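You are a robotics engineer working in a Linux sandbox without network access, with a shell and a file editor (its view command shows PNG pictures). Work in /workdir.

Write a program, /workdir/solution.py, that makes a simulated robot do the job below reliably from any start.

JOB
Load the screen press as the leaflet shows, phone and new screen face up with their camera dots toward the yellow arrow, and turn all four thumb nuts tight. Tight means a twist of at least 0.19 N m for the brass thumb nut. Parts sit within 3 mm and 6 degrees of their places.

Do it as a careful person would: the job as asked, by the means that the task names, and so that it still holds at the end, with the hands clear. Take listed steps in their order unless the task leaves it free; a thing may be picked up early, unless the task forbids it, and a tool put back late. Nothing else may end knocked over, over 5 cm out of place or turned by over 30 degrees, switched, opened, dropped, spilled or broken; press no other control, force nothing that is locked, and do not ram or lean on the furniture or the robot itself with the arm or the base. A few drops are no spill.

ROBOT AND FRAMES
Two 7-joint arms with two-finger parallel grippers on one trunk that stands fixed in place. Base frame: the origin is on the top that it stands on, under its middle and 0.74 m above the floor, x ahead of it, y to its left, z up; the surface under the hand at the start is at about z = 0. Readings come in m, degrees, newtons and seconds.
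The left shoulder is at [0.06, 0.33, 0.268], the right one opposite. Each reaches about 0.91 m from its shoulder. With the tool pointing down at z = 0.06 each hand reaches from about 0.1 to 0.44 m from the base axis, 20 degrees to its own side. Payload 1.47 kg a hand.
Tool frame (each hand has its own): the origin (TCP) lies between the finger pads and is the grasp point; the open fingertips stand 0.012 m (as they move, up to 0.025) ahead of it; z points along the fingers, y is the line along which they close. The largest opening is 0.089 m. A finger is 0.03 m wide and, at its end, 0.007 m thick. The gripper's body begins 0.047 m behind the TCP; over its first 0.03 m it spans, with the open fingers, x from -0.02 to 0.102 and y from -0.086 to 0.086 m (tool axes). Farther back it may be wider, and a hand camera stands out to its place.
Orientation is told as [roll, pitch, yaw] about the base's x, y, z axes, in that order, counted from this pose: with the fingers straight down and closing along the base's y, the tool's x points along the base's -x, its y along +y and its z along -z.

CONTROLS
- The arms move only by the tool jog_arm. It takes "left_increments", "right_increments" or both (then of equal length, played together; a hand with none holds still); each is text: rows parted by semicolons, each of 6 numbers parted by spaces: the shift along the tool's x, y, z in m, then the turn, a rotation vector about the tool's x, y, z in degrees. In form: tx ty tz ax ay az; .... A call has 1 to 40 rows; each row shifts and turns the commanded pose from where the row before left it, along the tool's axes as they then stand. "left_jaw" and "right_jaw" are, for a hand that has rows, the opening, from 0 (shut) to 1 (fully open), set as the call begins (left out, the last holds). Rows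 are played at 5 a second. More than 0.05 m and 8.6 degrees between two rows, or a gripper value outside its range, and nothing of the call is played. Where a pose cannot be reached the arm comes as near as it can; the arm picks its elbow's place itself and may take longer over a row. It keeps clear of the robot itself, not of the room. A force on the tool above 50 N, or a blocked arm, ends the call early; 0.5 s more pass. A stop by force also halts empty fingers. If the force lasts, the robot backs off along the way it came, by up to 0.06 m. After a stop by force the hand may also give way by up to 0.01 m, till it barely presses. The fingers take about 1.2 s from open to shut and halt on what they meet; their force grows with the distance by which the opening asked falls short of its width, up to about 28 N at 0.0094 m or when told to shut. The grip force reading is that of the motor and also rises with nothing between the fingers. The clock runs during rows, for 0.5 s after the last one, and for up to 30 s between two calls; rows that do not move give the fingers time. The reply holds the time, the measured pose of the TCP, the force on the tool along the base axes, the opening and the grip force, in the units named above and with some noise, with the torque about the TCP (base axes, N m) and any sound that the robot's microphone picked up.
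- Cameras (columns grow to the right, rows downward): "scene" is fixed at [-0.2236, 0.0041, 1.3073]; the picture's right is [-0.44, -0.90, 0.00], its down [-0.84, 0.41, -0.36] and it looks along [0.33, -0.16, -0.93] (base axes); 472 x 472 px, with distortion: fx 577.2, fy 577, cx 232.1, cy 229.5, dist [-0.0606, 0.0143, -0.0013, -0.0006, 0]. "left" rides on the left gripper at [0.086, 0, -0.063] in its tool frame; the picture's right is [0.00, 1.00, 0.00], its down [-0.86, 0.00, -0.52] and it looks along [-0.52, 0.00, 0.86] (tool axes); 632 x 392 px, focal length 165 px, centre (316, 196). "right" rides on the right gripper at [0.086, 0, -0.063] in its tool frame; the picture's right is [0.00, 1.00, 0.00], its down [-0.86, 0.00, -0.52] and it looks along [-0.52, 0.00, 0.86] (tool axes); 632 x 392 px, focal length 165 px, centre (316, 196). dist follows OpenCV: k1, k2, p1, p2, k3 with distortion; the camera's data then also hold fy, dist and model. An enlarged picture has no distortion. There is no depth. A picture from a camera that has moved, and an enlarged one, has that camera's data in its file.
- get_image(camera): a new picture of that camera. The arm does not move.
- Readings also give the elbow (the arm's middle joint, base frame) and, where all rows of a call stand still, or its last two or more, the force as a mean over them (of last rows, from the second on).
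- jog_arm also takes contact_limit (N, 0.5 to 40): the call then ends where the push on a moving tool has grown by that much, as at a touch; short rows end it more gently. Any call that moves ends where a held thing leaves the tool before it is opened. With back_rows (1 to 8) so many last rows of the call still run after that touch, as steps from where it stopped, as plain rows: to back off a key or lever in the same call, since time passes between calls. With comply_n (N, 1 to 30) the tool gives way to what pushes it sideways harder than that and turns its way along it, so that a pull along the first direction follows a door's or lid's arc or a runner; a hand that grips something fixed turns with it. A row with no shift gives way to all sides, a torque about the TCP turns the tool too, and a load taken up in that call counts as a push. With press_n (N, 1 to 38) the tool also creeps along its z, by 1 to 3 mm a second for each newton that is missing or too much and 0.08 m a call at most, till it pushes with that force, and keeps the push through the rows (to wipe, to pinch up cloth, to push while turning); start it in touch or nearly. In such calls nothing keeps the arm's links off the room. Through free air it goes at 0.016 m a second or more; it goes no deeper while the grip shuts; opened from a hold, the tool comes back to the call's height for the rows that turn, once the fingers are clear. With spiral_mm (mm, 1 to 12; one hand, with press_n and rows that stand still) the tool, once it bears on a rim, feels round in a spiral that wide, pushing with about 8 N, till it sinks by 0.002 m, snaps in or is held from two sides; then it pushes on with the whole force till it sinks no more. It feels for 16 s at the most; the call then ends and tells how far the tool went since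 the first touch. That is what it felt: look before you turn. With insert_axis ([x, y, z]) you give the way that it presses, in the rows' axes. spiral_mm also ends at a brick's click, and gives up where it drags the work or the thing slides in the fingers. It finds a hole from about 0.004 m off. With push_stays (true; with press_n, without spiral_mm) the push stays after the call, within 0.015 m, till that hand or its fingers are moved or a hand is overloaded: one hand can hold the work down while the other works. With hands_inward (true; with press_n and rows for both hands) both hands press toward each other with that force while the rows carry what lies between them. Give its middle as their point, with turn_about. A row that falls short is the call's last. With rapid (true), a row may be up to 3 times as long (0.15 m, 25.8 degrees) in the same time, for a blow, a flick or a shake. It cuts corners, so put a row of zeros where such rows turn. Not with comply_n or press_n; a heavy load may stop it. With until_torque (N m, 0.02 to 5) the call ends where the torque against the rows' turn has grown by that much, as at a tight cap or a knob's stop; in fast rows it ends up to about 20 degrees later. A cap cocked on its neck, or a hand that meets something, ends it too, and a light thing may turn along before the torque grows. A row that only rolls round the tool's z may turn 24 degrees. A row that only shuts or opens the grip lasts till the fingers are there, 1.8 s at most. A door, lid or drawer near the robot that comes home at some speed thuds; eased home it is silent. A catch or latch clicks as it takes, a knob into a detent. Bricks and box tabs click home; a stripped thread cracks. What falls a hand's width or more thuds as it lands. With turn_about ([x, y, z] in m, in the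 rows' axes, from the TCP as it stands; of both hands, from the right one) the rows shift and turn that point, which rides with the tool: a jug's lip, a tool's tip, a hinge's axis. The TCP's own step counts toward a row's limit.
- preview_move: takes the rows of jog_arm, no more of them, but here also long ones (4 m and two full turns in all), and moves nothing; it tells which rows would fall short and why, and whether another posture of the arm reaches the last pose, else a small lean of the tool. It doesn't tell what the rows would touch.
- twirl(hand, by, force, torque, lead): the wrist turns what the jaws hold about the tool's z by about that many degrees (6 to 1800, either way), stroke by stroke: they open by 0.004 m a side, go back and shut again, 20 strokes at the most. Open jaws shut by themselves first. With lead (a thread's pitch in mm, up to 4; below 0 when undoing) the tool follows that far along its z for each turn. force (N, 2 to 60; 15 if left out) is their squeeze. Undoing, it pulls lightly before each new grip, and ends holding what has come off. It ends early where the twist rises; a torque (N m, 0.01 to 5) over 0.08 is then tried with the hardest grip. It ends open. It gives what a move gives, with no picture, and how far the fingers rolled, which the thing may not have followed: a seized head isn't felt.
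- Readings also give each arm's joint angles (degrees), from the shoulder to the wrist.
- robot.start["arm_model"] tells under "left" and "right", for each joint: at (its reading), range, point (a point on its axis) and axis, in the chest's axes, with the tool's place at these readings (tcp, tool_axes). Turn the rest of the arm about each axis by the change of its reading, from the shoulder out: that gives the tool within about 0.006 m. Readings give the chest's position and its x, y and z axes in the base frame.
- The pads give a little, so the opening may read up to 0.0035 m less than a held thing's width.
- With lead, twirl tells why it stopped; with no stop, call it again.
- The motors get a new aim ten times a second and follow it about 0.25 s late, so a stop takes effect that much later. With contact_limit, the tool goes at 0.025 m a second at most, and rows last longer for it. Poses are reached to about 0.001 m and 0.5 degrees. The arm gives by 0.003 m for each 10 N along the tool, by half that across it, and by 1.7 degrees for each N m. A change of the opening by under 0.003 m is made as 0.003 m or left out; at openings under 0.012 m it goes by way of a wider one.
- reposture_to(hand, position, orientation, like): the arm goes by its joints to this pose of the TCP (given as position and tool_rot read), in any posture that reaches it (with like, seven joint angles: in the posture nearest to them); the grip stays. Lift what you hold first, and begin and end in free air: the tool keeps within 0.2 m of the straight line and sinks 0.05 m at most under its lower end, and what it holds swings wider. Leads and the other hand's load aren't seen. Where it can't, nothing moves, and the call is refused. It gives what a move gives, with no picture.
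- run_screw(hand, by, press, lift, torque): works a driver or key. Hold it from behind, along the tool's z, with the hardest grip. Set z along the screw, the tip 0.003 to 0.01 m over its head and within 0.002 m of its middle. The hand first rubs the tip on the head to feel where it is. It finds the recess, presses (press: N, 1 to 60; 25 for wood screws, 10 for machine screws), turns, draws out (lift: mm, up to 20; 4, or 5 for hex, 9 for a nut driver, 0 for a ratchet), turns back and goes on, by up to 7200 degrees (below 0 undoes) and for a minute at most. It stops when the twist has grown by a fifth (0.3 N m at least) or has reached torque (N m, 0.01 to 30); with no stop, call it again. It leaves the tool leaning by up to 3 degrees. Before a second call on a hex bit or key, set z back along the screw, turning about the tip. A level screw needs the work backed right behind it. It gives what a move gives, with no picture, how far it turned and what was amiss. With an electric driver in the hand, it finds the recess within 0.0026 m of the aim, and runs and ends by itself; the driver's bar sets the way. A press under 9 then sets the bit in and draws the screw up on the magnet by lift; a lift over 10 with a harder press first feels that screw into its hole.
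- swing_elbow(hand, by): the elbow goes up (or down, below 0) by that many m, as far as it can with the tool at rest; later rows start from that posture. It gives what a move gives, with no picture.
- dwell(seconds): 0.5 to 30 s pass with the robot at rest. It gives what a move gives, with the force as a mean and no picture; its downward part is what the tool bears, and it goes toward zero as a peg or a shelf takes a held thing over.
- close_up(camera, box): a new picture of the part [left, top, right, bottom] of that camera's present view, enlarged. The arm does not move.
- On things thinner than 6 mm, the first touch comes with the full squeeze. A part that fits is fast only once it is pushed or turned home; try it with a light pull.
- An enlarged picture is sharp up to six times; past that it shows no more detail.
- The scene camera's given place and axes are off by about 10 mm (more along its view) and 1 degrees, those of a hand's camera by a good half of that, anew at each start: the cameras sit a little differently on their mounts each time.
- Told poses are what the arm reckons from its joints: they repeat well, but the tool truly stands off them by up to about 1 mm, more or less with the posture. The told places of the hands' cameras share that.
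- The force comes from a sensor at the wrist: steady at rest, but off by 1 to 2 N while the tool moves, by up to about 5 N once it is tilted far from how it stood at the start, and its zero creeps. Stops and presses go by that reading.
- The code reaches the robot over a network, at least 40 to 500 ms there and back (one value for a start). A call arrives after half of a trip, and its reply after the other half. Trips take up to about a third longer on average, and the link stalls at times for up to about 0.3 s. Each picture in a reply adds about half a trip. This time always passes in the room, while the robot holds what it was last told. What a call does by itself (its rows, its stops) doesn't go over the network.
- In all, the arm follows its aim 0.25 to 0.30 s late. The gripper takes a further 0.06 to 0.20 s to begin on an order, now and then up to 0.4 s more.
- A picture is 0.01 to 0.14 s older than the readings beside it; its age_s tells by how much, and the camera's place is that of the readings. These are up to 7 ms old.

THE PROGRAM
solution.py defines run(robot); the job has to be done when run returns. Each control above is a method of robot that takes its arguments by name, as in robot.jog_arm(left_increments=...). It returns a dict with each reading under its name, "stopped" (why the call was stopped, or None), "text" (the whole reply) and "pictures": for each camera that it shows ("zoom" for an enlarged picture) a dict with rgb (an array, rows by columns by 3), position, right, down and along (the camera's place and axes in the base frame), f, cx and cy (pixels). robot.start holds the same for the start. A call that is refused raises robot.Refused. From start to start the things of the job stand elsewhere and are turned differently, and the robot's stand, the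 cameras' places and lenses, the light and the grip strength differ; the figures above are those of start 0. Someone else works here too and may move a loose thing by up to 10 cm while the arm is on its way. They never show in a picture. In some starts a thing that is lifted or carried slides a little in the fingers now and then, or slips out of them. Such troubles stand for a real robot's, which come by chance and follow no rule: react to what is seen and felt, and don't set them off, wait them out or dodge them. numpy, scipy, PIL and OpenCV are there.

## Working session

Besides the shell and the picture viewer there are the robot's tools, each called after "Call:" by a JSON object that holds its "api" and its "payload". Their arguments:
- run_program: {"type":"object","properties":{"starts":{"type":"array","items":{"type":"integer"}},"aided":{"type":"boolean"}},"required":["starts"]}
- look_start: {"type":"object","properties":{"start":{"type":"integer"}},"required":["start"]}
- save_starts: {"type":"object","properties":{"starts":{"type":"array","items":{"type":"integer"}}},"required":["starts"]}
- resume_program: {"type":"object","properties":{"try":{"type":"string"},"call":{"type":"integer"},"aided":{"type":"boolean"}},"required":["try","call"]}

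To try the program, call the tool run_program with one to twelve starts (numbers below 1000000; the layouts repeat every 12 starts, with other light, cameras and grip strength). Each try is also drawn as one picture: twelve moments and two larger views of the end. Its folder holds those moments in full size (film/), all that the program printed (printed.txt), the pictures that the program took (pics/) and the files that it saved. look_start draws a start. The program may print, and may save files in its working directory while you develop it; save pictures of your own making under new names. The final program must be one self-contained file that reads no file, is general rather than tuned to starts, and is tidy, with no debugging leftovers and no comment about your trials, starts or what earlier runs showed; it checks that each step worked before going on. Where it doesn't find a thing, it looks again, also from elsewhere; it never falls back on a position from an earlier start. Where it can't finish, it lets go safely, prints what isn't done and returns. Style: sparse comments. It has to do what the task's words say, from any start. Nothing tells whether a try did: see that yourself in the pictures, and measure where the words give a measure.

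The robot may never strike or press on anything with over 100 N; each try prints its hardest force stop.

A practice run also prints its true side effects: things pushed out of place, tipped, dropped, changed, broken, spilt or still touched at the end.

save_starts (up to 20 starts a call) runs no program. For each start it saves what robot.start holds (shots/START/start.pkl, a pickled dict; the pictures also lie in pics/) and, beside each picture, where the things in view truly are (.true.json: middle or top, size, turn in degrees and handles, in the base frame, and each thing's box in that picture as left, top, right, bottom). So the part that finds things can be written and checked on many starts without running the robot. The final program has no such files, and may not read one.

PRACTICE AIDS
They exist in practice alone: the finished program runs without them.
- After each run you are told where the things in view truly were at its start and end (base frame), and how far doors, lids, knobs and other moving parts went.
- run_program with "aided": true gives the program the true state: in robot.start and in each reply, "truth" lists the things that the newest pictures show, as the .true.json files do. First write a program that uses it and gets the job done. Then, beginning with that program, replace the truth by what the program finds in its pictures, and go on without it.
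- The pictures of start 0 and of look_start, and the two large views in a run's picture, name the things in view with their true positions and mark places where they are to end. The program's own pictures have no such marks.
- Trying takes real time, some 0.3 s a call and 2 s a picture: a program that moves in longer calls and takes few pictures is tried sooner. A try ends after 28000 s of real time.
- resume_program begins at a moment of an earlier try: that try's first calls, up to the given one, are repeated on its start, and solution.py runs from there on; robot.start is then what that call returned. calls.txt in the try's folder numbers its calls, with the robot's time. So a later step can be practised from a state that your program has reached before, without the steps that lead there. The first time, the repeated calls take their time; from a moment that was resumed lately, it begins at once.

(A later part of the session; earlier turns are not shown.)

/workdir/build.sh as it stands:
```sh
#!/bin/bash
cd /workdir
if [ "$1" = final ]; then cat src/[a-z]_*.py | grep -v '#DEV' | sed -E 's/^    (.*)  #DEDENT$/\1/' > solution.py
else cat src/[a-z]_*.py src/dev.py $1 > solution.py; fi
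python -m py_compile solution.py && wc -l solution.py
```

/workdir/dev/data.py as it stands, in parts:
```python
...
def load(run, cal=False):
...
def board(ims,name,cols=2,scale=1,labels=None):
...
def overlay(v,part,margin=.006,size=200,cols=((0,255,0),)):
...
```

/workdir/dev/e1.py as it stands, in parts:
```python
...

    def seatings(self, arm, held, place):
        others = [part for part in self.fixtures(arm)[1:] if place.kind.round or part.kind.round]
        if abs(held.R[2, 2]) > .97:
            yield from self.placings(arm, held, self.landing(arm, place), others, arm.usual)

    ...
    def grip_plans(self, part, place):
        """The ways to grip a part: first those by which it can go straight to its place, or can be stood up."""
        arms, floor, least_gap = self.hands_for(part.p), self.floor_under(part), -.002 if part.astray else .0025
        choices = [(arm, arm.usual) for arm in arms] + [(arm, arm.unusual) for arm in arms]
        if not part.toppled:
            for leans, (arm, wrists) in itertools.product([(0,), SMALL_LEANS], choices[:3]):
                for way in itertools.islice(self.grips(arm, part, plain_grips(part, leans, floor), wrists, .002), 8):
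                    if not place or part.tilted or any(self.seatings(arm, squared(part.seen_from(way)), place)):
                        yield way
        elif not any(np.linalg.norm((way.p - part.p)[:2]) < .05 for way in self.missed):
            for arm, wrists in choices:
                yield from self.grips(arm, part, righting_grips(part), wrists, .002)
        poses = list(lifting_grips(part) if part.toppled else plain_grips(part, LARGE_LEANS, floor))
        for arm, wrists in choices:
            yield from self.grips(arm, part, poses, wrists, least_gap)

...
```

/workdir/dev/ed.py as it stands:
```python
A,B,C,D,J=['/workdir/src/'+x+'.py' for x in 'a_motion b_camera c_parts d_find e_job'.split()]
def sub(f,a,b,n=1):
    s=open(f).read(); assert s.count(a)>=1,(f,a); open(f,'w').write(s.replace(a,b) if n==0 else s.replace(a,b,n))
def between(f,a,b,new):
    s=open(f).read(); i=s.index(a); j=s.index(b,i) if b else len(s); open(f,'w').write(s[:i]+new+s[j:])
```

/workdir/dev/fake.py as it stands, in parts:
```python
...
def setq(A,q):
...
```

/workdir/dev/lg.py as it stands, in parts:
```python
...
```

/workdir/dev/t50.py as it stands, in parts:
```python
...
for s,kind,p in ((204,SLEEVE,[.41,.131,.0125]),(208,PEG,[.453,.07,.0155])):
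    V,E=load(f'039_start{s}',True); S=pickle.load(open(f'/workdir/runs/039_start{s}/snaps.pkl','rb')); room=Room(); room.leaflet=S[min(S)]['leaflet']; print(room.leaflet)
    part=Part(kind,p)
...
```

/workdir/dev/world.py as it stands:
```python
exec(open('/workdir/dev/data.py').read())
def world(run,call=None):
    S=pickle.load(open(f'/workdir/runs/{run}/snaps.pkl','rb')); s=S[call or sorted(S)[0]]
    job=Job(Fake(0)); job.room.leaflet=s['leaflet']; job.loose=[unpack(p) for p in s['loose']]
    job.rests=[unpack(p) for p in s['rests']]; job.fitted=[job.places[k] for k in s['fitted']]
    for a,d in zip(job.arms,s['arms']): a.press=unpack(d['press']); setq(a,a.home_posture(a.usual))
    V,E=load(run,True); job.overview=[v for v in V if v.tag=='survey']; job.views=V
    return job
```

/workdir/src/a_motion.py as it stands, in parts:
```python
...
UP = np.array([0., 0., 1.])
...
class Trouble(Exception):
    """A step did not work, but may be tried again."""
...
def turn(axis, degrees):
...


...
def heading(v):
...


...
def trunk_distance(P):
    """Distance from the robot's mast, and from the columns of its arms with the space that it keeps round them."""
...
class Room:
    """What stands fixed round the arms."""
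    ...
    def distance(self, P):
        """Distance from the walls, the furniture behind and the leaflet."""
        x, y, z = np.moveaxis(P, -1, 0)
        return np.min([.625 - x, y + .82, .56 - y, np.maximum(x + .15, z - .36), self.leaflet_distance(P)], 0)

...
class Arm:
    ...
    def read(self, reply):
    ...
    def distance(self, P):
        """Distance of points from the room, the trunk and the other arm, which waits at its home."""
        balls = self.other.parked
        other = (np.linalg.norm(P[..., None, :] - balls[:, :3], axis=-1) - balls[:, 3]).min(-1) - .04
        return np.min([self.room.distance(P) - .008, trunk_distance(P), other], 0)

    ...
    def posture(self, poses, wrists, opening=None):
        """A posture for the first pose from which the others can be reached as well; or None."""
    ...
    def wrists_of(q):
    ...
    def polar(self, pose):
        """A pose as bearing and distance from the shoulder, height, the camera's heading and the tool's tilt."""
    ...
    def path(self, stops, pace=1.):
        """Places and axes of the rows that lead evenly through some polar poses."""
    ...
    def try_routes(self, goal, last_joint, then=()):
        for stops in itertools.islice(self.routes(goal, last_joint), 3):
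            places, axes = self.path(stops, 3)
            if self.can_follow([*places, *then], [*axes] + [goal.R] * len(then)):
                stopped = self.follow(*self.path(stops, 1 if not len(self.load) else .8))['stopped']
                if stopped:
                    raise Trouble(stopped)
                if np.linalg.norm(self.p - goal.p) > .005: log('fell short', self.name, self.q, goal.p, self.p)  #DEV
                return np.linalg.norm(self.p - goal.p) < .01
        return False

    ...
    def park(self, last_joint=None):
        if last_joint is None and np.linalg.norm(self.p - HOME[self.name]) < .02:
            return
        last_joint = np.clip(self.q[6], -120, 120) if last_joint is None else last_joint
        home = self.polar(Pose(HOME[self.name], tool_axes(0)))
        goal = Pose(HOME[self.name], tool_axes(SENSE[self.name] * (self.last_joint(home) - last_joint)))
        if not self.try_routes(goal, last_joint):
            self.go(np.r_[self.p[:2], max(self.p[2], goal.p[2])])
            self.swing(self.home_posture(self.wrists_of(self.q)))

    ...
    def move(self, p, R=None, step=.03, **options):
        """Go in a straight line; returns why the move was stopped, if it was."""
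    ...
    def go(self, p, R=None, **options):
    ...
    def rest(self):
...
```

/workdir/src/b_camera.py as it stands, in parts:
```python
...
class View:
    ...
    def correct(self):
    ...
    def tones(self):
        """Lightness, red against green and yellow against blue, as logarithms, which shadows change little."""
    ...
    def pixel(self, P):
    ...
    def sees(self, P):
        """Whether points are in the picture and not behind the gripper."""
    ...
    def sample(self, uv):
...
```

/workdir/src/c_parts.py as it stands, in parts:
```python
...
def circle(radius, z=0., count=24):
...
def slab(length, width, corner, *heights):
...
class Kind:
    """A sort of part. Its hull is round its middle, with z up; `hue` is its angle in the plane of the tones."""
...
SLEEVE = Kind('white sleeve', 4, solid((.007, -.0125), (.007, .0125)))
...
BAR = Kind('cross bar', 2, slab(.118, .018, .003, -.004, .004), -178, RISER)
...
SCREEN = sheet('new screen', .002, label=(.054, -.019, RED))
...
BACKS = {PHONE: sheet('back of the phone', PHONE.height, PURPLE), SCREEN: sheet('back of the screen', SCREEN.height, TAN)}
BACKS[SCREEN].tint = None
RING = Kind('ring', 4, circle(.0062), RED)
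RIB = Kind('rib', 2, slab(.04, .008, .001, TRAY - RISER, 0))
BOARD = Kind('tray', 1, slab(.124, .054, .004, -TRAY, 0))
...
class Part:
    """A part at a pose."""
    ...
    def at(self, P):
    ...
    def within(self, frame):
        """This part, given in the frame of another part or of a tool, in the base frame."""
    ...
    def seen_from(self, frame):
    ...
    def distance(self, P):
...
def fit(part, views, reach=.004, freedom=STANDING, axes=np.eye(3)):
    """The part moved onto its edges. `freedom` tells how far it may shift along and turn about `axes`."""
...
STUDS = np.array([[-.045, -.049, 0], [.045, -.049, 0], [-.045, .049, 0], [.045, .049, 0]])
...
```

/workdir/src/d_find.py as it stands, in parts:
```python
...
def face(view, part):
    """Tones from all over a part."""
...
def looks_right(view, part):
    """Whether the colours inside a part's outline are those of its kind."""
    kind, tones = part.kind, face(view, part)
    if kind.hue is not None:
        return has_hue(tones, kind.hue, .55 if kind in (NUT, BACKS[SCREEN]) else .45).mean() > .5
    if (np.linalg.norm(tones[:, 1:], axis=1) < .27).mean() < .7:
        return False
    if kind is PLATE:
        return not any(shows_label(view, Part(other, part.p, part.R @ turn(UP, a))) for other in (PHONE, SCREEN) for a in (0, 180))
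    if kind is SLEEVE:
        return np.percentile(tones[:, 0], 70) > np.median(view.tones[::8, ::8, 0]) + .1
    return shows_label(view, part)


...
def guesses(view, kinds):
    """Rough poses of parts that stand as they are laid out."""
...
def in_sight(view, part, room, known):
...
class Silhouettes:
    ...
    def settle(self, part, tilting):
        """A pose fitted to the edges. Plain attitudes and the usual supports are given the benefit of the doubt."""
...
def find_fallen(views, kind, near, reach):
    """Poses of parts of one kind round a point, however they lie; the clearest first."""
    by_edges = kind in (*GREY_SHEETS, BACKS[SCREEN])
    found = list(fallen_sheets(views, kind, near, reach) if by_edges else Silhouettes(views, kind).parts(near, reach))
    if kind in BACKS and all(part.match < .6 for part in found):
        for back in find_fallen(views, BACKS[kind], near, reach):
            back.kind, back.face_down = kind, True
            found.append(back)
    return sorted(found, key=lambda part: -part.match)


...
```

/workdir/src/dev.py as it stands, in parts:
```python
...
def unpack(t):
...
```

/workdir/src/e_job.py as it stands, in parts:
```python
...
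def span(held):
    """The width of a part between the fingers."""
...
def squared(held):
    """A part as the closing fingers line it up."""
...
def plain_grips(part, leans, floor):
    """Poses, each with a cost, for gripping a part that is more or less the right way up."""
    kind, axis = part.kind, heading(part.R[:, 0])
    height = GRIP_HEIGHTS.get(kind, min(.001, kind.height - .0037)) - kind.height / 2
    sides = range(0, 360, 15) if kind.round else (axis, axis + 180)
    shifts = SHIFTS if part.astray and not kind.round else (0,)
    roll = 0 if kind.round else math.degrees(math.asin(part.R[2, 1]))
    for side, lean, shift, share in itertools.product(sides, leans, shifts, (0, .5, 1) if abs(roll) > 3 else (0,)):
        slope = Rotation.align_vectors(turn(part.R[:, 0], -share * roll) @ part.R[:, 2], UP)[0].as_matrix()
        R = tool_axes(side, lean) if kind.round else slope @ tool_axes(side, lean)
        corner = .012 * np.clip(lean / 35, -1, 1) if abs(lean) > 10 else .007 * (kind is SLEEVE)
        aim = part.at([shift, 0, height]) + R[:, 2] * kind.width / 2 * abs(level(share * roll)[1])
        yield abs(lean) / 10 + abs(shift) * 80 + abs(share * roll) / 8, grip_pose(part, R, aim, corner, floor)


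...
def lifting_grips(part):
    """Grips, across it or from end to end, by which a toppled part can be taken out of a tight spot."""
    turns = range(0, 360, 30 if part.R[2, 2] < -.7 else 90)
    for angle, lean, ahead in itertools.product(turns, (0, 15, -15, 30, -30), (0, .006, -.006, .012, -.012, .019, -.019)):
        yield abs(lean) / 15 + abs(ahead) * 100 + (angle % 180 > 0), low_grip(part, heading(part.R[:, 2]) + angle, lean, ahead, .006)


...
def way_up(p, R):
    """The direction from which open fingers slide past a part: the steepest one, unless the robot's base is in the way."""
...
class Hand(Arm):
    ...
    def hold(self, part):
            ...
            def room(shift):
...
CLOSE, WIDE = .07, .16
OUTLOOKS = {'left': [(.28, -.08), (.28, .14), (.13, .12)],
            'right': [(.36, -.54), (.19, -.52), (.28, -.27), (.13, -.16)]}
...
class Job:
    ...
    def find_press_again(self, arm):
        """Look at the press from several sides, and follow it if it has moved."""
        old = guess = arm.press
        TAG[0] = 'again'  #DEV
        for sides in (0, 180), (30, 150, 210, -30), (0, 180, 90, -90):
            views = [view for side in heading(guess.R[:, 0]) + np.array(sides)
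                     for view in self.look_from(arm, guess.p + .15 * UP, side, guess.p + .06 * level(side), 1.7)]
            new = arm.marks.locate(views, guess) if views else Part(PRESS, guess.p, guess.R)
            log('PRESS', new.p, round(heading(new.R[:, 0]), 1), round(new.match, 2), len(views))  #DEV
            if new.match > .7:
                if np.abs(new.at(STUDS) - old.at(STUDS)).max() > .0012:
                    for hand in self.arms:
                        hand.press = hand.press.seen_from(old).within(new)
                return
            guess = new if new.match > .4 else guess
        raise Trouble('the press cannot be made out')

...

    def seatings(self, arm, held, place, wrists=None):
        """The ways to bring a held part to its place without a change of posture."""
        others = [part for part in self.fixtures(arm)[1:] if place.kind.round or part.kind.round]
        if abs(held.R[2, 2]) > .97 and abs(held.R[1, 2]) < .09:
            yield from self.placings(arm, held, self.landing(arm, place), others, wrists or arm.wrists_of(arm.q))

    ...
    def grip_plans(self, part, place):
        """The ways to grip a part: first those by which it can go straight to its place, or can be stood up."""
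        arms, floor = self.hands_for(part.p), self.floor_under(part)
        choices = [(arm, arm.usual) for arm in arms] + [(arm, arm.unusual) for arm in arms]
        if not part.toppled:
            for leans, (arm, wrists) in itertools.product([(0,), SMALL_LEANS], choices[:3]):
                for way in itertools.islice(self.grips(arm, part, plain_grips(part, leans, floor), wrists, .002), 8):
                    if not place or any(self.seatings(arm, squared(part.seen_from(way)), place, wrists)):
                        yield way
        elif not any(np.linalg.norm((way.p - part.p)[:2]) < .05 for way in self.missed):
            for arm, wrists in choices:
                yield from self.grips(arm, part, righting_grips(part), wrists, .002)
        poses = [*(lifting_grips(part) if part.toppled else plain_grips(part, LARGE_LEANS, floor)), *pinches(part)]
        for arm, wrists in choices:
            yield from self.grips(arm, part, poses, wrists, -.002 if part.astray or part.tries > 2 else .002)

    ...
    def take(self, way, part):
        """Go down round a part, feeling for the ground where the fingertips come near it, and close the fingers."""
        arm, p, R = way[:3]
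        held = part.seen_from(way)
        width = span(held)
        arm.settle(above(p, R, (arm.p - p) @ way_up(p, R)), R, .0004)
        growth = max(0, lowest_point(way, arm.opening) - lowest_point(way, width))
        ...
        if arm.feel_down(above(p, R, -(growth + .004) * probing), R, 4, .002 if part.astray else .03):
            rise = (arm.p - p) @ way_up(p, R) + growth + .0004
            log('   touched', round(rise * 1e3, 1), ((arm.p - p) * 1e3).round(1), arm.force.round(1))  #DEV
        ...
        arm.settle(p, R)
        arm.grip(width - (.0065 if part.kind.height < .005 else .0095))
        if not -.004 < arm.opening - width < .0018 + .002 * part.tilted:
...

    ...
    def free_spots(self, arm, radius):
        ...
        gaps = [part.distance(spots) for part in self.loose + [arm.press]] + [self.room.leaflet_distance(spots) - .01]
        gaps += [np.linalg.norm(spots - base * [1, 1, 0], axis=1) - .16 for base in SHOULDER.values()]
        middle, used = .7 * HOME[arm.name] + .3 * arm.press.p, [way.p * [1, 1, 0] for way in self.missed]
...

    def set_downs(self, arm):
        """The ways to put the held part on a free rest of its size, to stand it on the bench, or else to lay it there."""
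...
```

```bash
cd /workdir && python dev/lg.py 209 'DROP new screen' 0 44 170 | grep -v 'truth\|^[0-9]* search' ; echo; python dev/lg.py 210 'DROP bed mat' 0 46 170 | grep -v 'truth\|^[0-9]* search'; echo;  python dev/lg.py 208 'DROP thumb nut' 0 22 230
```

```text
85 DROP new screen [.23 -.264 .126] call 520
86 TROUBLE forced drop
87 LOST new screen [.2376 -.2191 .1251]
90 over new screen [.232 -.258 .016] 3 call 541 [(([.2317, -.2585, .0158]), ([. , -.08, 1.]), .89, True, ''), (([.2317, -.2585, .0158]), ([. , -.08, 1.]), .89, True, ''), ((
92 new screen [.232 -.258 .016] [. -.08 1.] .89 try 1 call 541
93  take right [. 5. .] [-. -. 18.5] .058 .0711 True [111. -55. -71. 167. 117. -56. -84.]
94  touched 3.0 [-.5 -.2 .1] [.8 -.5 .6]
95  opening .0522
96 TROUBLE the fingers do not close on the new screen
97 over new screen [.232 -.258 .016] 3 call 566 [(([.232 , -.2531, .016]), ([. , -.1, 1.]), .84, True, ''), (([.232 , -.2531, .016]), ([. , -.1, 1.]), .83, True, '')]
99 new screen [.232 -.253 .016] [. -.1 1.] .84 try 2 call 566
100  take right [. 5. .] [. -. 18.5] .058 .0707 True [112. -57. -71. 166. 116. -57. -83.]
101  touched 3.3 [.8 -.2 .5] [.3 -.3 1.]
102 TROUBLE the fingers meet something beside the new screen
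103 over new screen [.232 -.253 .016] 3 call 584 [(([.2322, -.2531, .0156]), ([-.01, -.09, 1.]), .85, True, ''), (([.2322, -.2531, .0156]), ([-.01, -.09, 1.]), .85, True, '')
105  check phone [.2 -.2 .7] .2 .96 True
106 AUDIT 4 []
107 new screen [.232 -.253 .016] [-.01 -.09 1.] .85 try 3 call 602
108  take right [18. 5. .] [. -. 18.5] .058 .0707 True [112. -54. -71. 166. 117. -55. 97.]
109  touched 3.2 [.7 -.5 .3] [.4 -.5 1.5]
110  opening .0525
111 TROUBLE the fingers do not close on the new screen
112 over new screen [.232 -.253 .016] 3 call 626 [(([.2322, -.252 , .013]), ([-.01, -.27, .96]), .89, True, ''), (([.2322, -.252 , .013]), ([-.01, -.27, .96]), .89, True, '')
114 new screen [.232 -.252 .013] [-.01 -.27 .96] .89 try 4 call 626
115 TROUBLE there is no way to grip the new screen
116 new screen [.232 -.252 .013] [-.01 -.27 .96] .89 try 5 call 626
117 TROUBLE there is no way to grip the new screen
118 new screen [.232 -.252 .013] [-.01 -.27 .96] .89 try 6 call 626
119 TROUBLE there is no way to grip the new screen
120  check phone [-. -.1 .7] .2 .97 True
121 AUDIT 4 []
122  check new screen [-.2 -.1 -.9] .2 .92 False
123  check new screen [.5 -.7 -.5] .1 .88 False
124  check new screen [1.9 .1 -.6] .2 .91 False
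125  check new screen [.7 .9 -.6] .4 .88 False

33 DROP bed mat [.162 -.056 .124] call 254
34 SOUND 255 heard: thud
35 TROUBLE forced drop
36 LOST bed mat [.1882 -.1032 .1252]
39 over bed mat [.165 -.079 .009] 3 call 277 [(([.1639, -.0789, .0083]), ([-.01, -.23, .97]), .66, True, ''), (([.164 , -.0789, .0145]), ([., ., 1.]), .54, True, ''), (([.16
41 bed mat [.164 -.079 .008] [-.01 -.23 .97] .66 try 1 call 277
42  take right [-1. . 19.] [41.3 .5 4.1] .0571 .07 True [172. -7. -89. 142. 119. -62. -52.]
43  touched 5.0 [-.4 -.1 1.9] [-1. -.2 .5]
44 TROUBLE the fingers meet something beside the bed mat
45 over bed mat [.164 -.079 .008] 3 call 293 [(([.1643, -.0788, .0081]), ([-.01, -.23, .97]), .68, True, ''), (([.1642, -.0788, .0081]), ([-.01, -.23, .97]), .68, True, '')]
47 bed mat [.164 -.079 .008] [-.01 -.23 .97] .68 try 2 call 293
48  take right [-1. . 2.] [41.3 .5 4.1] .0571 .07 True [172. -7. -89. 142. 119. -62. -52.]
49  touched 5.5 [-.9 -.5 2.3] [-2.1 . .2]
50 TROUBLE the fingers meet something beside the bed mat
51 over bed mat [.164 -.079 .008] 3 call 311 [(([.1642, -.0786, .0079]), ([. , -.26, .97]), .65, True, ''), (([.1642, -.0786, .0079]), ([. , -.26, .97]), .65, True, ''), (([
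53 bed mat [.164 -.079 .008] [. -.26 .97] .65 try 3 call 311
54  take right [-. . 2.] [41.5 .6 4.] .0568 .07 True [172. -65. -91. 141. 124. -58. -57.]
55  touched 5.9 [-.4 .3 2.7] [-2. -.3 -.2]
56 TROUBLE the fingers meet something beside the bed mat
57 over bed mat [.164 -.079 .008] 3 call 326 [(([.1642, -.0788, .0084]), ([-.01, -.23, .97]), .66, True, ''), (([.164 , -.0789, .0145]), ([., ., 1.]), .53, True, ''), (([.15
59 bed mat [.164 -.079 .008] [-.01 -.23 .97] .66 try 4 call 326
60  take right [1. 7. 2.] [41.5 .8 7.8] .058 .07 True [165. -71. -85. 149. 116. -59. -53.]
61  touched 8.9 [-.5 -1.2 6.5] [-1.8 -.1 -.3]
62 TROUBLE the fingers meet something beside the bed mat
63 over bed mat [.164 -.079 .008] 3 call 344 [(([.1641, -.0787, .0079]), ([-. , -.24, .97]), .7, True, ''), (([.1639, -.0788, .0145]), ([., ., 1.]), .51, True, '')]
65 bed mat [.164 -.079 .008] [-. -.24 .97] .7 try 5 call 344
66  take right [-1. . 2.] [41.4 .5 4.2] .057 .07 True [172. -7. -89. 142. 12. -62. -53.]
67  touched 6.6 [-.4 -.2 3.4] [-1. . -.4]
68 TROUBLE the fingers meet something beside the bed mat
69 over bed mat [.164 -.079 .008] 3 call 362 [(([.1636, -.0787, .0085]), ([-.01, -.24, .97]), .63, True, ''), (([.1636, -.0787, .0085]), ([-.01, -.24, .97]), .63, True, ''),
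71 bed mat [.164 -.079 .008] [-.01 -.24 .97] .63 try 6 call 362
72  take right [-1. . 19.] [41.3 .5 3.9] .0571 .07 True [173. -64. -9. 142. 124. -58. -56.]
73  touched 4.9 [-.7 .1 1.7] [-.9 -.8 1.]
74 TROUBLE the fingers meet something beside the bed mat
75 over bed mat [.164 -.079 .008] 3 call 379 [(([.1637, -.0788, .0145]), ([., ., 1.]), .55, True, ''), (([.1637, -.0788, .0145]), ([., ., 1.]), .55, True, ''), (([.1637, -.0

199 DROP thumb nut [.33 -.163 .132] call 1194
200 TROUBLE forced drop
201 LOST thumb nut [.2965 -.1351 .1367]
202 search thumb nut [.296 -.135 .137] 3 call 1206 [(([.3483, -.1516, .0115]), ([-., ., -1.]), .7, True, ''), (([.3483, -.1517, .0115]), ([., ., -1.]), .7, True, ''), (([.3483, -.1516, .0115]), ([., -., -1.]), .69, True, ''), (([.2784
203  truth []
204 over thumb nut [.348 -.152 .012] 3 call 1215 [(([.3499, -.1517, .0065]), ([-., ., -1.]), .63, True, ''), (([.3499, -.1517, .0065]), ([-., -., -1.]), .62, True, ''), (([.3499, -.1517, .0065]), ([., -., -1.]), .62, True, ''), (([.27
205  truth []
206 thumb nut [.35 -.152 .007] [-. . -1.] .63 try 1 call 1215
207  take right [-22. -. .] [-12. . 19.] .0264 .0392 True [15. -64. -95. 13. 108. -7. -61.]
208  touched .4 [.1 . -.8] [-.7 .5 .4]
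209  aside right [.3 -.54 .006] [. . -1.] [-9. . -.] [.2 -.3 .6] [-.3 .2 -.2] call 1235
210 over thumb nut [.3 -.54 .006] 3 call 1246 [(([.3006, -.5397, .0065]), ([., -., -1.]), .81, True, ''), (([.3006, -.5397, .0065]), ([-., -., -1.]), .8, True, ''), (([.3006, -.5397, .0065]), ([-., ., -1.]), .79, True, '')]
211  truth []
212 thumb nut [.301 -.54 .007] [. -. -1.] .81 try 1 call 1246
213  take right [-128. 28. -22.] [5.6 . 24.3] .0264 .0392 True [55. -84. -91. 125. 124. -66. -6.]
214  touched .4 [-.1 .1 -.7] [-.5 . .8]
215  aside right [.3 -.54 .017] [.77 .64 -.] [4. 36. -42.] [-.3 -.7 .6] [. .6 .5] call 1275
216 over thumb nut [.3 -.54 .017] 3 call 1289 [(([.2988, -.5444, .0132]), ([.72, .69, .]), .67, True, ''), (([.2988, -.5444, .0132]), ([.72, .69, .]), .67, True, '')]
217  truth []
218 thumb nut [.299 -.544 .013] [.72 .69 .] .67 try 1 call 1289
219  take right [43. -24. 25.] [-7.8 . 25.5] .0264 .0392 True [138. -38. -145. 122. 127. -66. 169.]
220  touched -.5 [.1 .1 -1.6] [-.5 -.1 .2]
```

```bash
cd /workdir && tail -32 runs/039_start208/log.txt | cut -c1-260; echo; python dev/lg.py 208 'cannot be made out' 0 1; grep -n PRESS runs/039_start208/log.txt | cut -c1-200 | head -12
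```

```text
   touched 0.4 [-0.1  0.1 -0.7] [-0.5  0.   0.8]
refused right [ 58. -34. -79. 128. 142. -65.   4.] [-44. -30.   0. 153.   0.  57.  -0.] [ 0.28 -0.54  0.18]
refused right [ 58. -34. -79. 128. 142. -65.   4.] [  7. -32. -39. 141.  71.  -4.   2.] [ 0.437 -0.675  0.372]
refused right [ 33. -33. -59. 134. 107. -35.   3.] [  7. -32. -39. 141.  71.  -4.   2.] [ 0.437 -0.675  0.372]
  aside right [ 0.3   -0.54   0.017] [ 0.77  0.64 -0.  ] [ 40.  36. -42.] [-0.3 -0.7  0.6] [0.  0.6 0.5] call 1275
over thumb nut [ 0.3   -0.54   0.017] 3 call 1289 [(array([ 0.2988, -0.5444,  0.0132]), array([0.72, 0.69, 0.  ]), np.float64(0.67), True, ''), (array([ 0.2988, -0.5444,  0.0132]), array([0.72, 0.69, 0.  ]), np.float64(0.67), True, '')]
  truth []
thumb nut [ 0.299 -0.544  0.013] [0.72 0.69 0.  ] 0.67 try 1 call 1289
  take right [ 43. -24.  25.] [-7.8  0.  25.5] 0.0264 0.0392 True [ 138.  -38. -145.  122.  127.  -66.  169.]
   touched -0.5 [ 0.1  0.1 -1.6] [-0.5 -0.1  0.2]
preview right [ 139.  -34. -138.  115.  134.  -76.  164.] 13 [ 0.314 -0.625  0.028] -70 right hand would fall short: row 11, 12 (row 11: the arm would meet the robot's body; short by 0.007 m and 21.0 degrees; another posture of the arm reaches the last pose)
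preview right [ 139.  -34. -138.  115.  134.  -76.  164.] 16 [ 0.314 -0.625  0.028] -70 right hand would fall short: row 14, 15 (row 14: the arm would meet the robot's body; short by 0.0 m and 9.0 degrees; another posture of the arm reaches the last pose)
STOP 1306 jog_arm stopped in row 7 (right hand): the arm was blocked (arm near the robot's body); the commanded pose is now the measured one
TROUBLE stopped in row 7 (right hand): the arm was blocked (arm near the robot's body); the commanded pose is now the measured one
STOP 1309 jog_arm stopped in row 2 (right hand): the arm was blocked (arm near the robot's body); the commanded pose is now the measured one
TROUBLE stopped in row 2 (right hand): the arm was blocked (arm near the robot's body); the commanded pose is now the measured one
STOP 1312 jog_arm stopped in row 2 (right hand): the arm was blocked (arm near the robot's body); the commanded pose is now the measured one
TROUBLE stopped in row 2 (right hand): the arm was blocked (arm near the robot's body); the commanded pose is now the measured one
STOP 1315 jog_arm stopped in row 2 (right hand): the arm was blocked (arm near the robot's body); the commanded pose is now the measured one
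TROUBLE stopped in row 2 (right hand): the arm was blocked (arm near the robot's body); the commanded pose is now the measured one
STOP 1318 jog_arm stopped in row 2 (right hand): the arm was blocked (arm near the robot's body); the commanded pose is now the measured one
TROUBLE stopped in row 2 (right hand): the arm was blocked (arm near the robot's body); the commanded pose is now the measured one
STOP 1321 jog_arm stopped in row 2 (right hand): the arm was blocked (arm near the robot's body); the commanded pose is now the measured one
TROUBLE stopped in row 2 (right hand): the arm was blocked (arm near the robot's body); the commanded pose is now the measured one
STOP 1324 jog_arm stopped in row 2 (right hand): the arm was blocked (arm near the robot's body); the commanded pose is now the measured one
TROUBLE stopped in row 2 (right hand): the arm was blocked (arm near the robot's body); the commanded pose is now the measured one
STOP 1327 jog_arm stopped in row 2 (right hand): the arm was blocked (arm near the robot's body); the commanded pose is now the measured one
TROUBLE stopped in row 2 (right hand): the arm was blocked (arm near the robot's body); the commanded pose is now the measured one
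STOP 1330 jog_arm stopped in row 1 (right hand): the arm was blocked (arm near the robot's body); the commanded pose is now the measured one
TROUBLE stopped in row 1 (right hand): the arm was blocked (arm near the robot's body); the commanded pose is now the measured one
STOP 1333 jog_arm stopped in row 2 (right hand): the arm was blocked (arm near the robot's body); the commanded pose is now the measured one
TROUBLE stopped in row 2 (right hand): the arm was blocked (arm near the robot's body); the commanded pose is now the measured one

141 TROUBLE the press cannot be made out
29:PRESS [ 0.2341 -0.1718  0.016 ] -0.2 0.95 2
210:PRESS [ 0.2341 -0.1722  0.016 ] -0.4 0.5 2
211:PRESS [ 0.2345 -0.1726  0.016 ] -0.2 0.4 4
212:PRESS [ 0.2345 -0.1726  0.016 ] 0.0 0.53 4
245:PRESS [ 0.2341 -0.1722  0.016 ] -0.2 0.44 2
246:PRESS [ 0.2341 -0.1726  0.016 ] -0.2 0.35 4
247:PRESS [ 0.2349 -0.1726  0.016 ] 0.0 0.53 4
```

```bash
cd /workdir && python dev/lg.py 209 'GIVEN UP' 0 120 200 | grep -v 'near\|^[0-9]* search\| truth \[\]' | tail -66
```

```text
185 white sleeve [.26 -.52 .01] [.76 -.6 -.26] .73 try 1 call 952
186  take right [-38. 22. 28.] [.1 . 24.] .014 .0273 True [97. -62. -118. 108. 138. -83. -141.]
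187  touched -.4 [-.3 -.1 -.9] [-.6 -.6 .8]
188  aside right [.26 -.52 .007] [.5 -.87 -.] [-6. 17. 1.] [-.2 -.2 4.4] [. -.5 .7] call 971
189 over white sleeve [.26 -.52 .007] 3 call 982 [(([.2628, -.5195, .0098]), ([-.47, .85, .22]), .88, True, ''), (([.2628, -.5195, .0098]), ([-.47, .85, .22]), .88, True, ''), (([.2638, -.5201, .007]), ([
190  truth [([.261, -.52, .009], 103)]
191 white sleeve [.263 -.519 .01] [-.47 .85 .22] .88 try 1 call 982
192  take right [-61. 31. 17.] [.2 . 24.6] .0139 .0262 True [84. -71. -108. 108. 136. -83. -121.]
193  touched -.5 [-.4 1.1 -1.] [-.2 -.7 1.1]
194  aside right [.26 -.52 .007] [-.34 .94 .] [-7. 21. 8.] [-.2 -.3 3.9] [. -.4 .3] call 1002
195 over white sleeve [.26 -.52 .007] 3 call 1013 [(([.2667, -.517 , .007]), ([-.15, .99, .]), .86, True, ''), (([.2667, -.517 , .007]), ([.15, -.99, .]), .86, True, ''), (([.2667, -.517 , .007]), ([.15, 
196  truth [([.265, -.518, .007], 90)]
197 white sleeve [.267 -.517 .007] [-.15 .99 .] .86 try 1 call 1013
198  take right [-81. 35. 5.] [.7 . 27.3] .014 .0276 True [-46. 1. -9. 138. 18. 66. 14.]
199  touched -.3 [.3 -.4 -.9] [-.2 -.4 1.]
200  aside right [.26 -.52 .012] [. -. -1.] [16. 19. 52.] [.1 -.6 .4] [-.3 -.5 .3] call 1036
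201 over white sleeve [.26 -.52 .012] 3 call 1050 [(([.2622, -.5203, .0125]), ([., ., 1.]), .74, True, ''), (([.2622, -.5203, .0125]), ([., ., 1.]), .74, True, '')]
202  truth [([.261, -.521, .012], 0)]
203 white sleeve [.262 -.52 .012] [. . 1.] .74 try 1 call 1050
204  seen right [.2619 -.5203 .0132] [-.2 .1 .7] .92 2 1
206  lower True [.3 . 47.7] [.2 .2 .3]
207  spiral [-.6 -1.3 31.] [-1.6 .3 5.5] it sank and bears again, or i
208  lower True [-.3 -.4 47.1] [.1 .8 .5]
209  spiral [-.4 -.3 29.7] [-.4 .3 3.3] it sank and bears again, or i
210  lower True [-1.4 -.4 39.6] [-1.9 -2. .]
211  spiral [-3.5 -2.5 .3] [-.9 -1.1 4.9] it sank and bears again, or i
212  seated 70 [131. -54. -65. 174. 115. -57. -122.]
213  check white sleeve [-.4 -.3 .4] 1.1 .69 True
214 white sleeve [.426 -.23 .012] [. . 1.] .65 try 2 call 1114
215  seen right [.4265 -.2294 .0129] [.2 .1 .4] .94 2 1
217 DROP white sleeve [.424 -.223 .126] call 1135
218 SOUND 1136 heard: thud
219 TROUBLE forced drop
220 LOST white sleeve [.4241 -.2227 .1251]
222  truth [([.44, -.229, .013], 48)]
223 over white sleeve [.441 -.228 .017] 3 call 1156 [(([.4407, -.2284, .0131]), ([.75, .03, .67]), .56, True, ''), (([.4558, -.285 , .007]), ([.02, -1. , .]), .37, True, '')]
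224  truth [([.44, -.229, .013], 48)]
225 white sleeve [.441 -.228 .013] [.75 .03 .67] .56 try 1 call 1156
226 TROUBLE there is no way to grip the white sleeve
227 white sleeve [.441 -.228 .013] [.75 .03 .67] .56 try 2 call 1156
228 TROUBLE there is no way to grip the white sleeve
229 white sleeve [.441 -.228 .013] [.75 .03 .67] .56 try 3 call 1156
230 TROUBLE there is no way to grip the white sleeve
231 white sleeve [.339 .095 .017] [. . 1.] .92 try 1 call 1156
232  seen left [.3388 .095 .0174] [-.2 .3 -.1] .91 2 1
234  lower True [.3 -. 1.5] [-.2 . .1]
235  spiral [-.4 .9 .8] [-1.2 2.9 8.5] it sank and bears again, or is
236  seated 70 [116. 58. -63. 94. 56. 64. 109.]
237  check white sleeve [-.7 -1.3 .7] .5 .66 True
238 white sleeve [.088 .099 .012] [. . 1.] .86 try 1 call 1195
239  seen left [.0877 .0988 .0124] [-.8 .1 .1] .89 2 1
241 DROP white sleeve [.185 -.118 .125] call 1219
242 TROUBLE forced drop
243 LOST white sleeve [.1847 -.1172 .125]
245  truth [([.187, -.221, .033], 3), ([.185, -.176, .045], 90), ([.277, -.221, .033], 3)]
246 over white sleeve [.079 -.266 .023] 0 call 1233 []
248 white sleeve [.441 -.228 .013] [.75 .03 .67] .56 try 4 call 1233
249 TROUBLE there is no way to grip the white sleeve
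250 white sleeve [.441 -.228 .013] [.75 .03 .67] .56 try 5 call 1233
251 TROUBLE there is no way to grip the white sleeve
252 white sleeve [.441 -.228 .013] [.75 .03 .67] .56 try 6 call 1233
253 TROUBLE there is no way to grip the white sleeve
254  check pressure plate [-.9 .7 .2] .1 .67 True
255 AUDIT 4 []
256  check white sleeve [-2.4 .8 -.1] .1 .22 False
257  check white sleeve [. . .] .0 .0 False
```

```bash
cd /workdir && cat > dev/t51.py <<'EOF'
exec(open('dev/data.py').read())
rows=[]
def feat(v,part):
    t=face(v,part); ring=part.p+circle(.016); ring=ring[v.sees(ring)]
    if not len(ring): return None
    r=v.sample(v.pixel(ring))[:,0]; a=np.percentile(t[:,0],70)
    return a-np.median(v.tones[::8,::8,0]),a-np.percentile(r,30),a-np.percentile(r,50)
T=collections.defaultdict(list)
for run in sorted(glob.glob('runs/037_*')+glob.glob('runs/039_*')):
    run=run[5:]; V,E=load(run,True); S=pickle.load(open(f'runs/{run}/snaps.pkl','rb')); s=S[min(S)]
    press={n:unpack(d['press']) for n,d in zip(('left','right'),s['arms'])}
    sl=[unpack(p) for p in s['loose'] if p[0]=='white sleeve']
    for v in V:
        v.correct()
        if v.tag in('survey','hover white sleeve'):
            for p in sl:
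                if v.sees(p.at(p.kind.hull)).all() and (v.tag=='survey' or np.linalg.norm((v.tool.p-p.p)[:2])<.01) and fit(p,[v]).match>.6: T['true '+v.tag].append(feat(v,p))
        if v.tag=='survey':
            for g in guesses(v,[SLEEVE]):
                if min([np.linalg.norm(g.p-p.p) for p in sl])>.02 and in_sight(v,g,Room(),[]):
                    f=fit(g,[v],.004,(.006,.006,.002,0,0,.2))
                    if f.match>.5 and (np.linalg.norm(face(v,f)[:,1:],axis=1)<.27).mean()>.7: T['false'].append(feat(v,f)); print(run,f.p.round(3),np.round(T['false'][-1],2))
        if v.tag=='check white sleeve':
            p=min((Part(SLEEVE,st+.0125*UP).within(press[v.arm]) for st in STUDS),key=lambda p:np.linalg.norm(p.p-v.tool.p)); f=fit(p,[v],.004,(.003,.003,.0005,0,0,.05))
            if f.match>.5: T['seated'].append(feat(v,f))
        if v.tag in('check pressure plate','audit') and v.call<700:
            for st in STUDS:
                f=fit(Part(SLEEVE,st+.0125*UP).within(press[v.arm]),[v],.004,(.003,.003,.0005,0,0,.05))
                if f.match>.35 and v.tag!='audit': T['bare'].append(feat(v,f))
for k,x in T.items():
    x=np.array([y for y in x if y]); print(k,len(x)); print(np.percentile(x,[0,2,10,50,90,100],axis=0).T.round(2))
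EOF
python dev/t51.py 2>&1 | tail -50; cat runs/03[3-9]*/log.txt | grep truth | grep -oE '\[-?[0-9.]+, -?[0-9.]+, -?[0-9.]+\], [0-9]+' | tr -d '[],' | awk '$1>.52||$1<-.03||$2<-.7||$2>.38' | sort -u | head -30
```

```text
039_start206 [ 0.097 -0.386  0.01 ] [-0.19  0.62  0.21]
039_start206 [ 0.172 -0.193  0.009] [0.22 0.05 0.05]
039_start207 [0.435 0.146 0.013] [-0.03  0.92  0.91]
039_start207 [ 0.261 -0.129  0.01 ] [-0.31  0.16  0.01]
039_start207 [ 0.173 -0.176  0.012] [-0.12  0.1   0.08]
039_start207 [ 0.216 -0.218  0.012] [0.23 0.11 0.04]
039_start208 [ 0.261 -0.129  0.011] [-0.31  0.07  0.01]
039_start208 [ 0.172 -0.178  0.012] [-0.15  0.07  0.06]
039_start208 [ 0.212 -0.192  0.012] [-0.25  0.01 -0.01]
039_start208 [ 0.218 -0.221  0.012] [0.3  0.14 0.02]
039_start208 [ 0.098 -0.388  0.01 ] [-0.21  0.58  0.24]
039_start209 [ 0.129 -0.316  0.011] [-0.7   0.61  0.29]
039_start209 [ 0.262 -0.129  0.011] [-0.31  0.28  0.02]
039_start209 [ 0.173 -0.177  0.012] [-0.18  0.07  0.07]
039_start209 [ 0.216 -0.218  0.012] [0.24 0.13 0.04]
039_start209 [ 0.172 -0.191  0.009] [0.18 0.03 0.02]
039_start210 [ 0.127 -0.318  0.011] [-0.75  0.7   0.51]
039_start210 [ 0.261 -0.131  0.011] [-0.31  0.18  0.01]
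039_start210 [ 0.172 -0.18   0.012] [-0.17  0.03  0.02]
039_start210 [ 0.215 -0.219  0.012] [0.25 0.12 0.03]
039_start210 [ 0.097 -0.386  0.01 ] [-0.22  0.6   0.3 ]
039_start210 [ 0.17  -0.193  0.009] [0.2  0.03 0.01]
039_start211 [ 0.262 -0.13   0.011] [-0.31  0.16  0.02]
039_start211 [ 0.174 -0.178  0.012] [-0.15  0.07  0.05]
039_start211 [ 0.084 -0.024  0.012] [-0.28  0.7  -0.12]
039_start211 [ 0.215 -0.219  0.012] [0.26 0.13 0.03]
039_start211 [ 0.097 -0.386  0.01 ] [-0.2   0.57  0.3 ]
039_start211 [ 0.171 -0.193  0.009] [0.19 0.04 0.03]
039_start211 [ 0.132 -0.328  0.011] [-1.11  0.06 -0.05]
039_start211 [ 0.084 -0.026  0.013] [0.11 1.15 0.94]
true survey 205
[[-0.6  -0.14 -0.04  0.53  0.79  0.89]
 [-0.31 -0.17  0.11  0.66  0.84  1.16]
 [-0.35 -0.19  0.04  0.54  0.77  1.09]]
false 117
[[-1.11 -0.7  -0.35 -0.17  0.25  0.3 ]
 [ 0.01  0.02  0.03  0.1   0.61  1.15]
 [-0.12 -0.02  0.01  0.03  0.3   0.94]]
bare 9
[[-0.98 -0.98 -0.97 -0.85 -0.55 -0.48]
 [-0.1  -0.08 -0.04  0.26  0.53  0.62]
 [-0.55 -0.49 -0.27  0.    0.14  0.24]]
true hover white sleeve 138
[[ 0.09  0.26  0.44  0.72  0.83  1.01]
 [-0.05  0.22  0.57  0.76  0.85  1.17]
 [-0.18  0.15  0.44  0.7   0.8   0.88]]
seated 76
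[[-0.26 -0.2   0.28  0.57  0.85  0.89]
 [ 0.11  0.13  0.69  0.92  1.15  2.09]
 [-0.21 -0.07  0.52  0.8   1.06  1.78]]
```

```bash
cd /workdir && cat > dev/t52.py <<'EOF'
exec(open('dev/data.py').read())
ims=[];lab=[]
for s,p,calls in ((204,[.238,-.244,.032],(1055,1064)),(208,[.303,-.208,.025],(902,911))):
    V,E=load(f'039_start{s}',True)
    for v in V:
        if 'cross bar' in v.tag and any(0<=c-v.call<9 for c in calls):
            v.correct(); ims.append(overlay(v,Part(BAR,p),.03,cols=())); lab.append(f'{s} {v.call}')
board(ims,'a',6,1,lab)
EOF
python dev/t52.py; cat dev/t44.py
```

```text
exec(open('/workdir/dev/world.py').read())
import time,warnings; warnings.simplefilter("error",RuntimeWarning)
job=world('037_start88'); job.loose=[]; job.rests=[]
which=sys.argv[1]
for kind,r,tilt in [(NUT,.0785,0),(SLEEVE,.0725,90),(PEG,.07,90)][int(which)::2]:
    row=[]
    for b in (0,-45,-90,-135,45,90,135):
        p=SHOULDER['right']*[1,1,0]+r*level(b)+(kind.width if tilt else kind.height)/2*UP
        part=Part(kind,p,turn(UP,b+90)@turn([0,1,0],tilt)); part.tries=3
        w=next(job.grip_plans(part,None),None)
        row.append((b,w and (w.arm.name[0],*w.arm.polar(w)[3:].round().astype(int).tolist(),'F' if abs(w.q[4])>90 else 'P')))
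    print(kind.name,row,flush=True)
```

View /workdir/v/a.png

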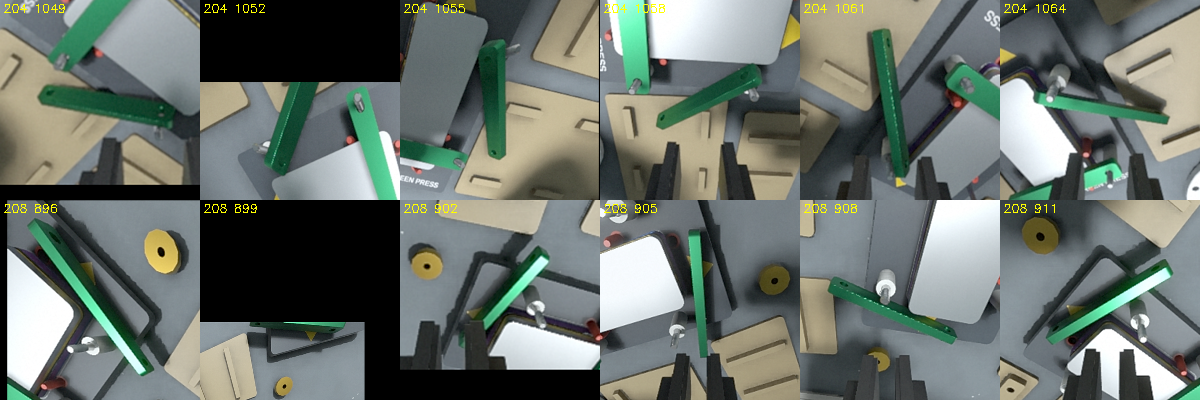

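```bash
cd /workdir && cat > /tmp/e3.py <<'EOF'
import sys; sys.path.insert(0,'/workdir/dev')
from ed import *
# 1 seatings in the usual posture
sub(J,"def seatings(self, arm, held, place, wrists=None):\n        \"\"\"The ways to bring a held part to its place without a change of posture.\"\"\"","def seatings(self, arm, held, place):\n        \"\"\"The ways to bring a held part to its place.\"\"\"")
sub(J,"others, wrists or arm.wrists_of(arm.q))","others, arm.usual)")
sub(J,"squared(part.seen_from(way)), place, wrists)","squared(part.seen_from(way)), place)")
# 2 sleeve contrast
sub(D,"        return np.percentile(tones[:, 0], 70) > np.median(view.tones[::8, ::8, 0]) + .1\n",
"""        ground = view.sample(view.pixel(part.p + circle(.016))), view.tones[::8, ::8]
        return np.percentile(tones[:, 0], 70) > np.mean([np.median(some[..., 0]) for some in ground]) + .12
""")
# 3 blocked arm
sub(A,"""                if stopped:
                    raise Trouble(stopped)
                if np.linalg""","""                if stopped and "robot's body" not in stopped:
                    raise Trouble(stopped)
                if np.linalg""")
sub(A,"                return np.linalg.norm(self.p - goal.p) < .01\n","                return not stopped and np.linalg.norm(self.p - goal.p) < .01\n")
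sub(A,"            self.go(np.r_[self.p[:2], max(self.p[2], goal.p[2])])\n","            self.move(np.r_[self.p[:2], max(self.p[2], goal.p[2])])\n")
# 4 covered mark
between(J,"            if new.match > .7:\n","            guess = new if","""            unmoved = np.abs(new.at(STUDS) - old.at(STUDS)).max() < .0012
            if new.match > (.3 if unmoved else .7):
                for hand in [] if unmoved else self.arms:
                    hand.press = hand.press.seen_from(old).within(new)
                return
""")
# 5 margins
sub(A,"return np.min([self.room.distance(P) - .008, trunk_distance(P), other], 0)","return np.min([self.room.distance(P) - np.clip(P[..., 2] / 7, .001, .008), trunk_distance(P), other], 0)")
sub(A,"return np.min([.625 - x, y + .82, .56 - y, np.maximum","walls = np.min([.635 - x, y + .826, .57 - y], 0) - np.clip(z / 10, 0, .01)\n        return np.min([walls, np.maximum")
# 6 spots
sub(J,"        gaps += [np.linalg.norm(spots - base","        gaps += [rest.distance(spots) + radius - max(radius, .045) for rest in self.rests]\n        gaps += [np.linalg.norm(spots - base")
# 7 thin sheets
sub(J,"rise = (arm.p - p) @ way_up(p, R) + growth + .0004","rise = (arm.p - p) @ way_up(p, R) + growth + (-.0007 if thin else .0004)")
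sub(J,"        width = span(held)\n        arm.settle(above","        width, thin = span(held), part.kind.height < .005\n        arm.settle(above")
sub(J,"(.0065 if part.kind.height < .005 else .0095)","(.0065 if thin else .0095)")
# 8 bars on edge
sub(C,"BACKS[SCREEN].tint = None\n","BACKS[SCREEN].tint = None\nBAR_ON_EDGE = Kind('cross bar on its edge', 2, slab(BAR.length, BAR.height, .001, -BAR.width / 2, BAR.width / 2), BAR.hue)\n")
between(D,"    if kind in BACKS and all(","    return sorted(found","""    for part in find_fallen(views, BACKS[kind], near, reach) if kind in BACKS else ():
        part.kind, part.face_down = kind, True
        found.append(part)
    for part in find_fallen(views, BAR_ON_EDGE, near, reach) if kind is BAR else ():
        part.kind, part.R = BAR, part.R @ turn([1, 0, 0], math.copysign(90, -part.R[2, 1]))
        found.append(part)
""")
sub(J,"    for side, lean, shift, share in itertools.product(sides, leans, shifts, (0, .5, 1) if abs(roll) > 3 else (0,)):","    shares = (0,) if abs(roll) < 3 else (0, .5, 1) if abs(roll) < 55 else ()\n    for side, lean, shift, share in itertools.product(sides, leans, shifts, shares):")
# 9, 10
sub(J,"(0, 15, -15, 30, -30), (0, .006","(0, 15, -15, 30, -30, -45, -58), (0, .006")
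sub(J,"[(.28, -.08), (.28, .14), (.13, .12)]","[(.28, -.08), (.35, .14), (.15, .12)]")
EOF
python /tmp/e3.py; ./build.sh
cat > dev/t53.py <<'EOF'
exec(open('dev/world.py').read())
import time
for s,p,c in ((204,[.238,-.244,.032],1064),(204,[.238,-.244,.032],1055),(204,[.238,-.244,.032],988),(208,[.303,-.208,.025],911),(208,[.303,-.208,.025],826)):
    job=world(f'039_start{s}',max(k for k in pickle.load(open(f'runs/039_start{s}/snaps.pkl','rb')) if k<c))
    vs=[v.correct() for v in job.views if 'cross bar' in v.tag and 0<=c-v.call<9]; t=time.time()
    F=find_fallen(vs,BAR,np.array(p),.16 if 'search' in vs[0].tag else .07)
    print(s,c,[(f.p.round(4),round(heading(f.R[:,0])),f.R[:,2].round(2),round(f.match,2)) for f in F[:3]],round(time.time()-t))
    f=min(F[:3],key=lambda f:np.linalg.norm(f.p-p))
    if 'over' in vs[0].tag:
        w=next(job.grip_plans(f,None),None); print('  grip',w and (w.arm.name,w.arm.polar(w).round(2),f.seen_from(w).p.round(4)))
        if w:
            a=w.arm; setq(a,w.q); a.hold(squared(f.seen_from(w))); a.opening=span(a.held); t=time.time()
            d=next(job.set_downs(a),None); print('  down',d and (d.p.round(3),a.polar(d).round(),a.held.within(d).p.round(3),a.held.within(d).R[:,2].round(2)),round(time.time()-t))
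EOF
python dev/t53.py | sed 's/array//g;s/np.float64//g' & python dev/t44.py 0 & python dev/t44.py 1; wait
```

```text
2115 solution.py
204 1064 [(([ 0.1876, -0.1735,  0.0429]), 90, ([0., 0., 1.]), (0.52)), (([ 0.236 , -0.2477,  0.0295]), 43, ([-0.72,  0.66,  0.21]), (0.46)), (([ 0.1874, -0.2056,  0.0428]), -90, ([0., 0., 1.]), (0.39))] 5
  grip ('right', ([  23.06,    0.19,    0.05, -134.64,   21.95,   -4.51]), ([-0.    , -0.    ,  0.0218]))
  down (([0.28 , 0.142, 0.022]), ([ 65.,   1.,   0., 180.,  58.,  -0.]), ([0.28 , 0.16 , 0.011]), ([0.  , 0.53, 0.85])) 1
204 1055 [(([ 0.1874, -0.1728,  0.0426]), -90, ([0., 0., 1.]), (0.65)), (([ 0.239 , -0.2471,  0.0278]), -137, ([-0.71,  0.68,  0.16]), (0.64)), (([ 0.1875, -0.1876,  0.0411]), 90, ([0., 0., 1.]), (0.59))] 7
204 988 [(([ 0.3119, -0.334 ,  0.0133]), 90, ([0., 0., 1.]), (0.74)), (([ 0.3121, -0.3579,  0.0129]), 90, ([0., 0., 1.]), (0.57)), (([ 0.3075, -0.3317,  0.0283]), -90, ([-0.99, -0.  ,  0.1 ]), (0.56))] 5
208 911 [(([ 0.3047, -0.2069,  0.0261]), -106, ([ 0.96, -0.28,  0.09]), (0.55)), (([ 0.2996, -0.2269,  0.025 ]), -107, ([ 0.96, -0.29,  0.  ]), (0.35)), (([ 0.3004, -0.2058,  0.0124]), 74, ([0., 0., 1.]), (0.29))] 5
  grip ('right', ([  28.79,    0.28,    0.05, -106.39,   -1.83,   -4.92]), ([ 0.012 , -0.    ,  0.0218]))
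  down (([0.248, 0.142, 0.022]), ([68.,  1.,  0., -0., 58.,  0.]), ([0.26 , 0.16 , 0.011]), ([-0.  ,  0.53,  0.85])) 1
208 826 [(([ 0.3056, -0.2052,  0.029 ]), -106, ([ 0.96, -0.27,  0.  ]), (0.61)), (([ 0.3041, -0.2119,  0.0344]), 74, ([-0.96,  0.28,  0.  ]), (0.54)), (([ 0.2998, -0.2253,  0.0293]), -105, ([ 0.96, -0.26,  0.  ]), (0.44))] 5
white sleeve [(0, None), (-45, None), (-90, None), (-135, None), (45, None), (90, None), (135, None)]
thumb nut [(0, ('l', -165, -14, 53, 'P')), (-45, ('r', 150, 27, 48, 'P')), (-90, ('r', 105, 53, 14, 'P')), (-135, None), (45, ('l', -135, -44, 44, 'P')), (90, None), (135, None)]
red peg [(0, None), (-45, None), (-90, None), (-135, None), (45, None), (90, None), (135, None)]
```

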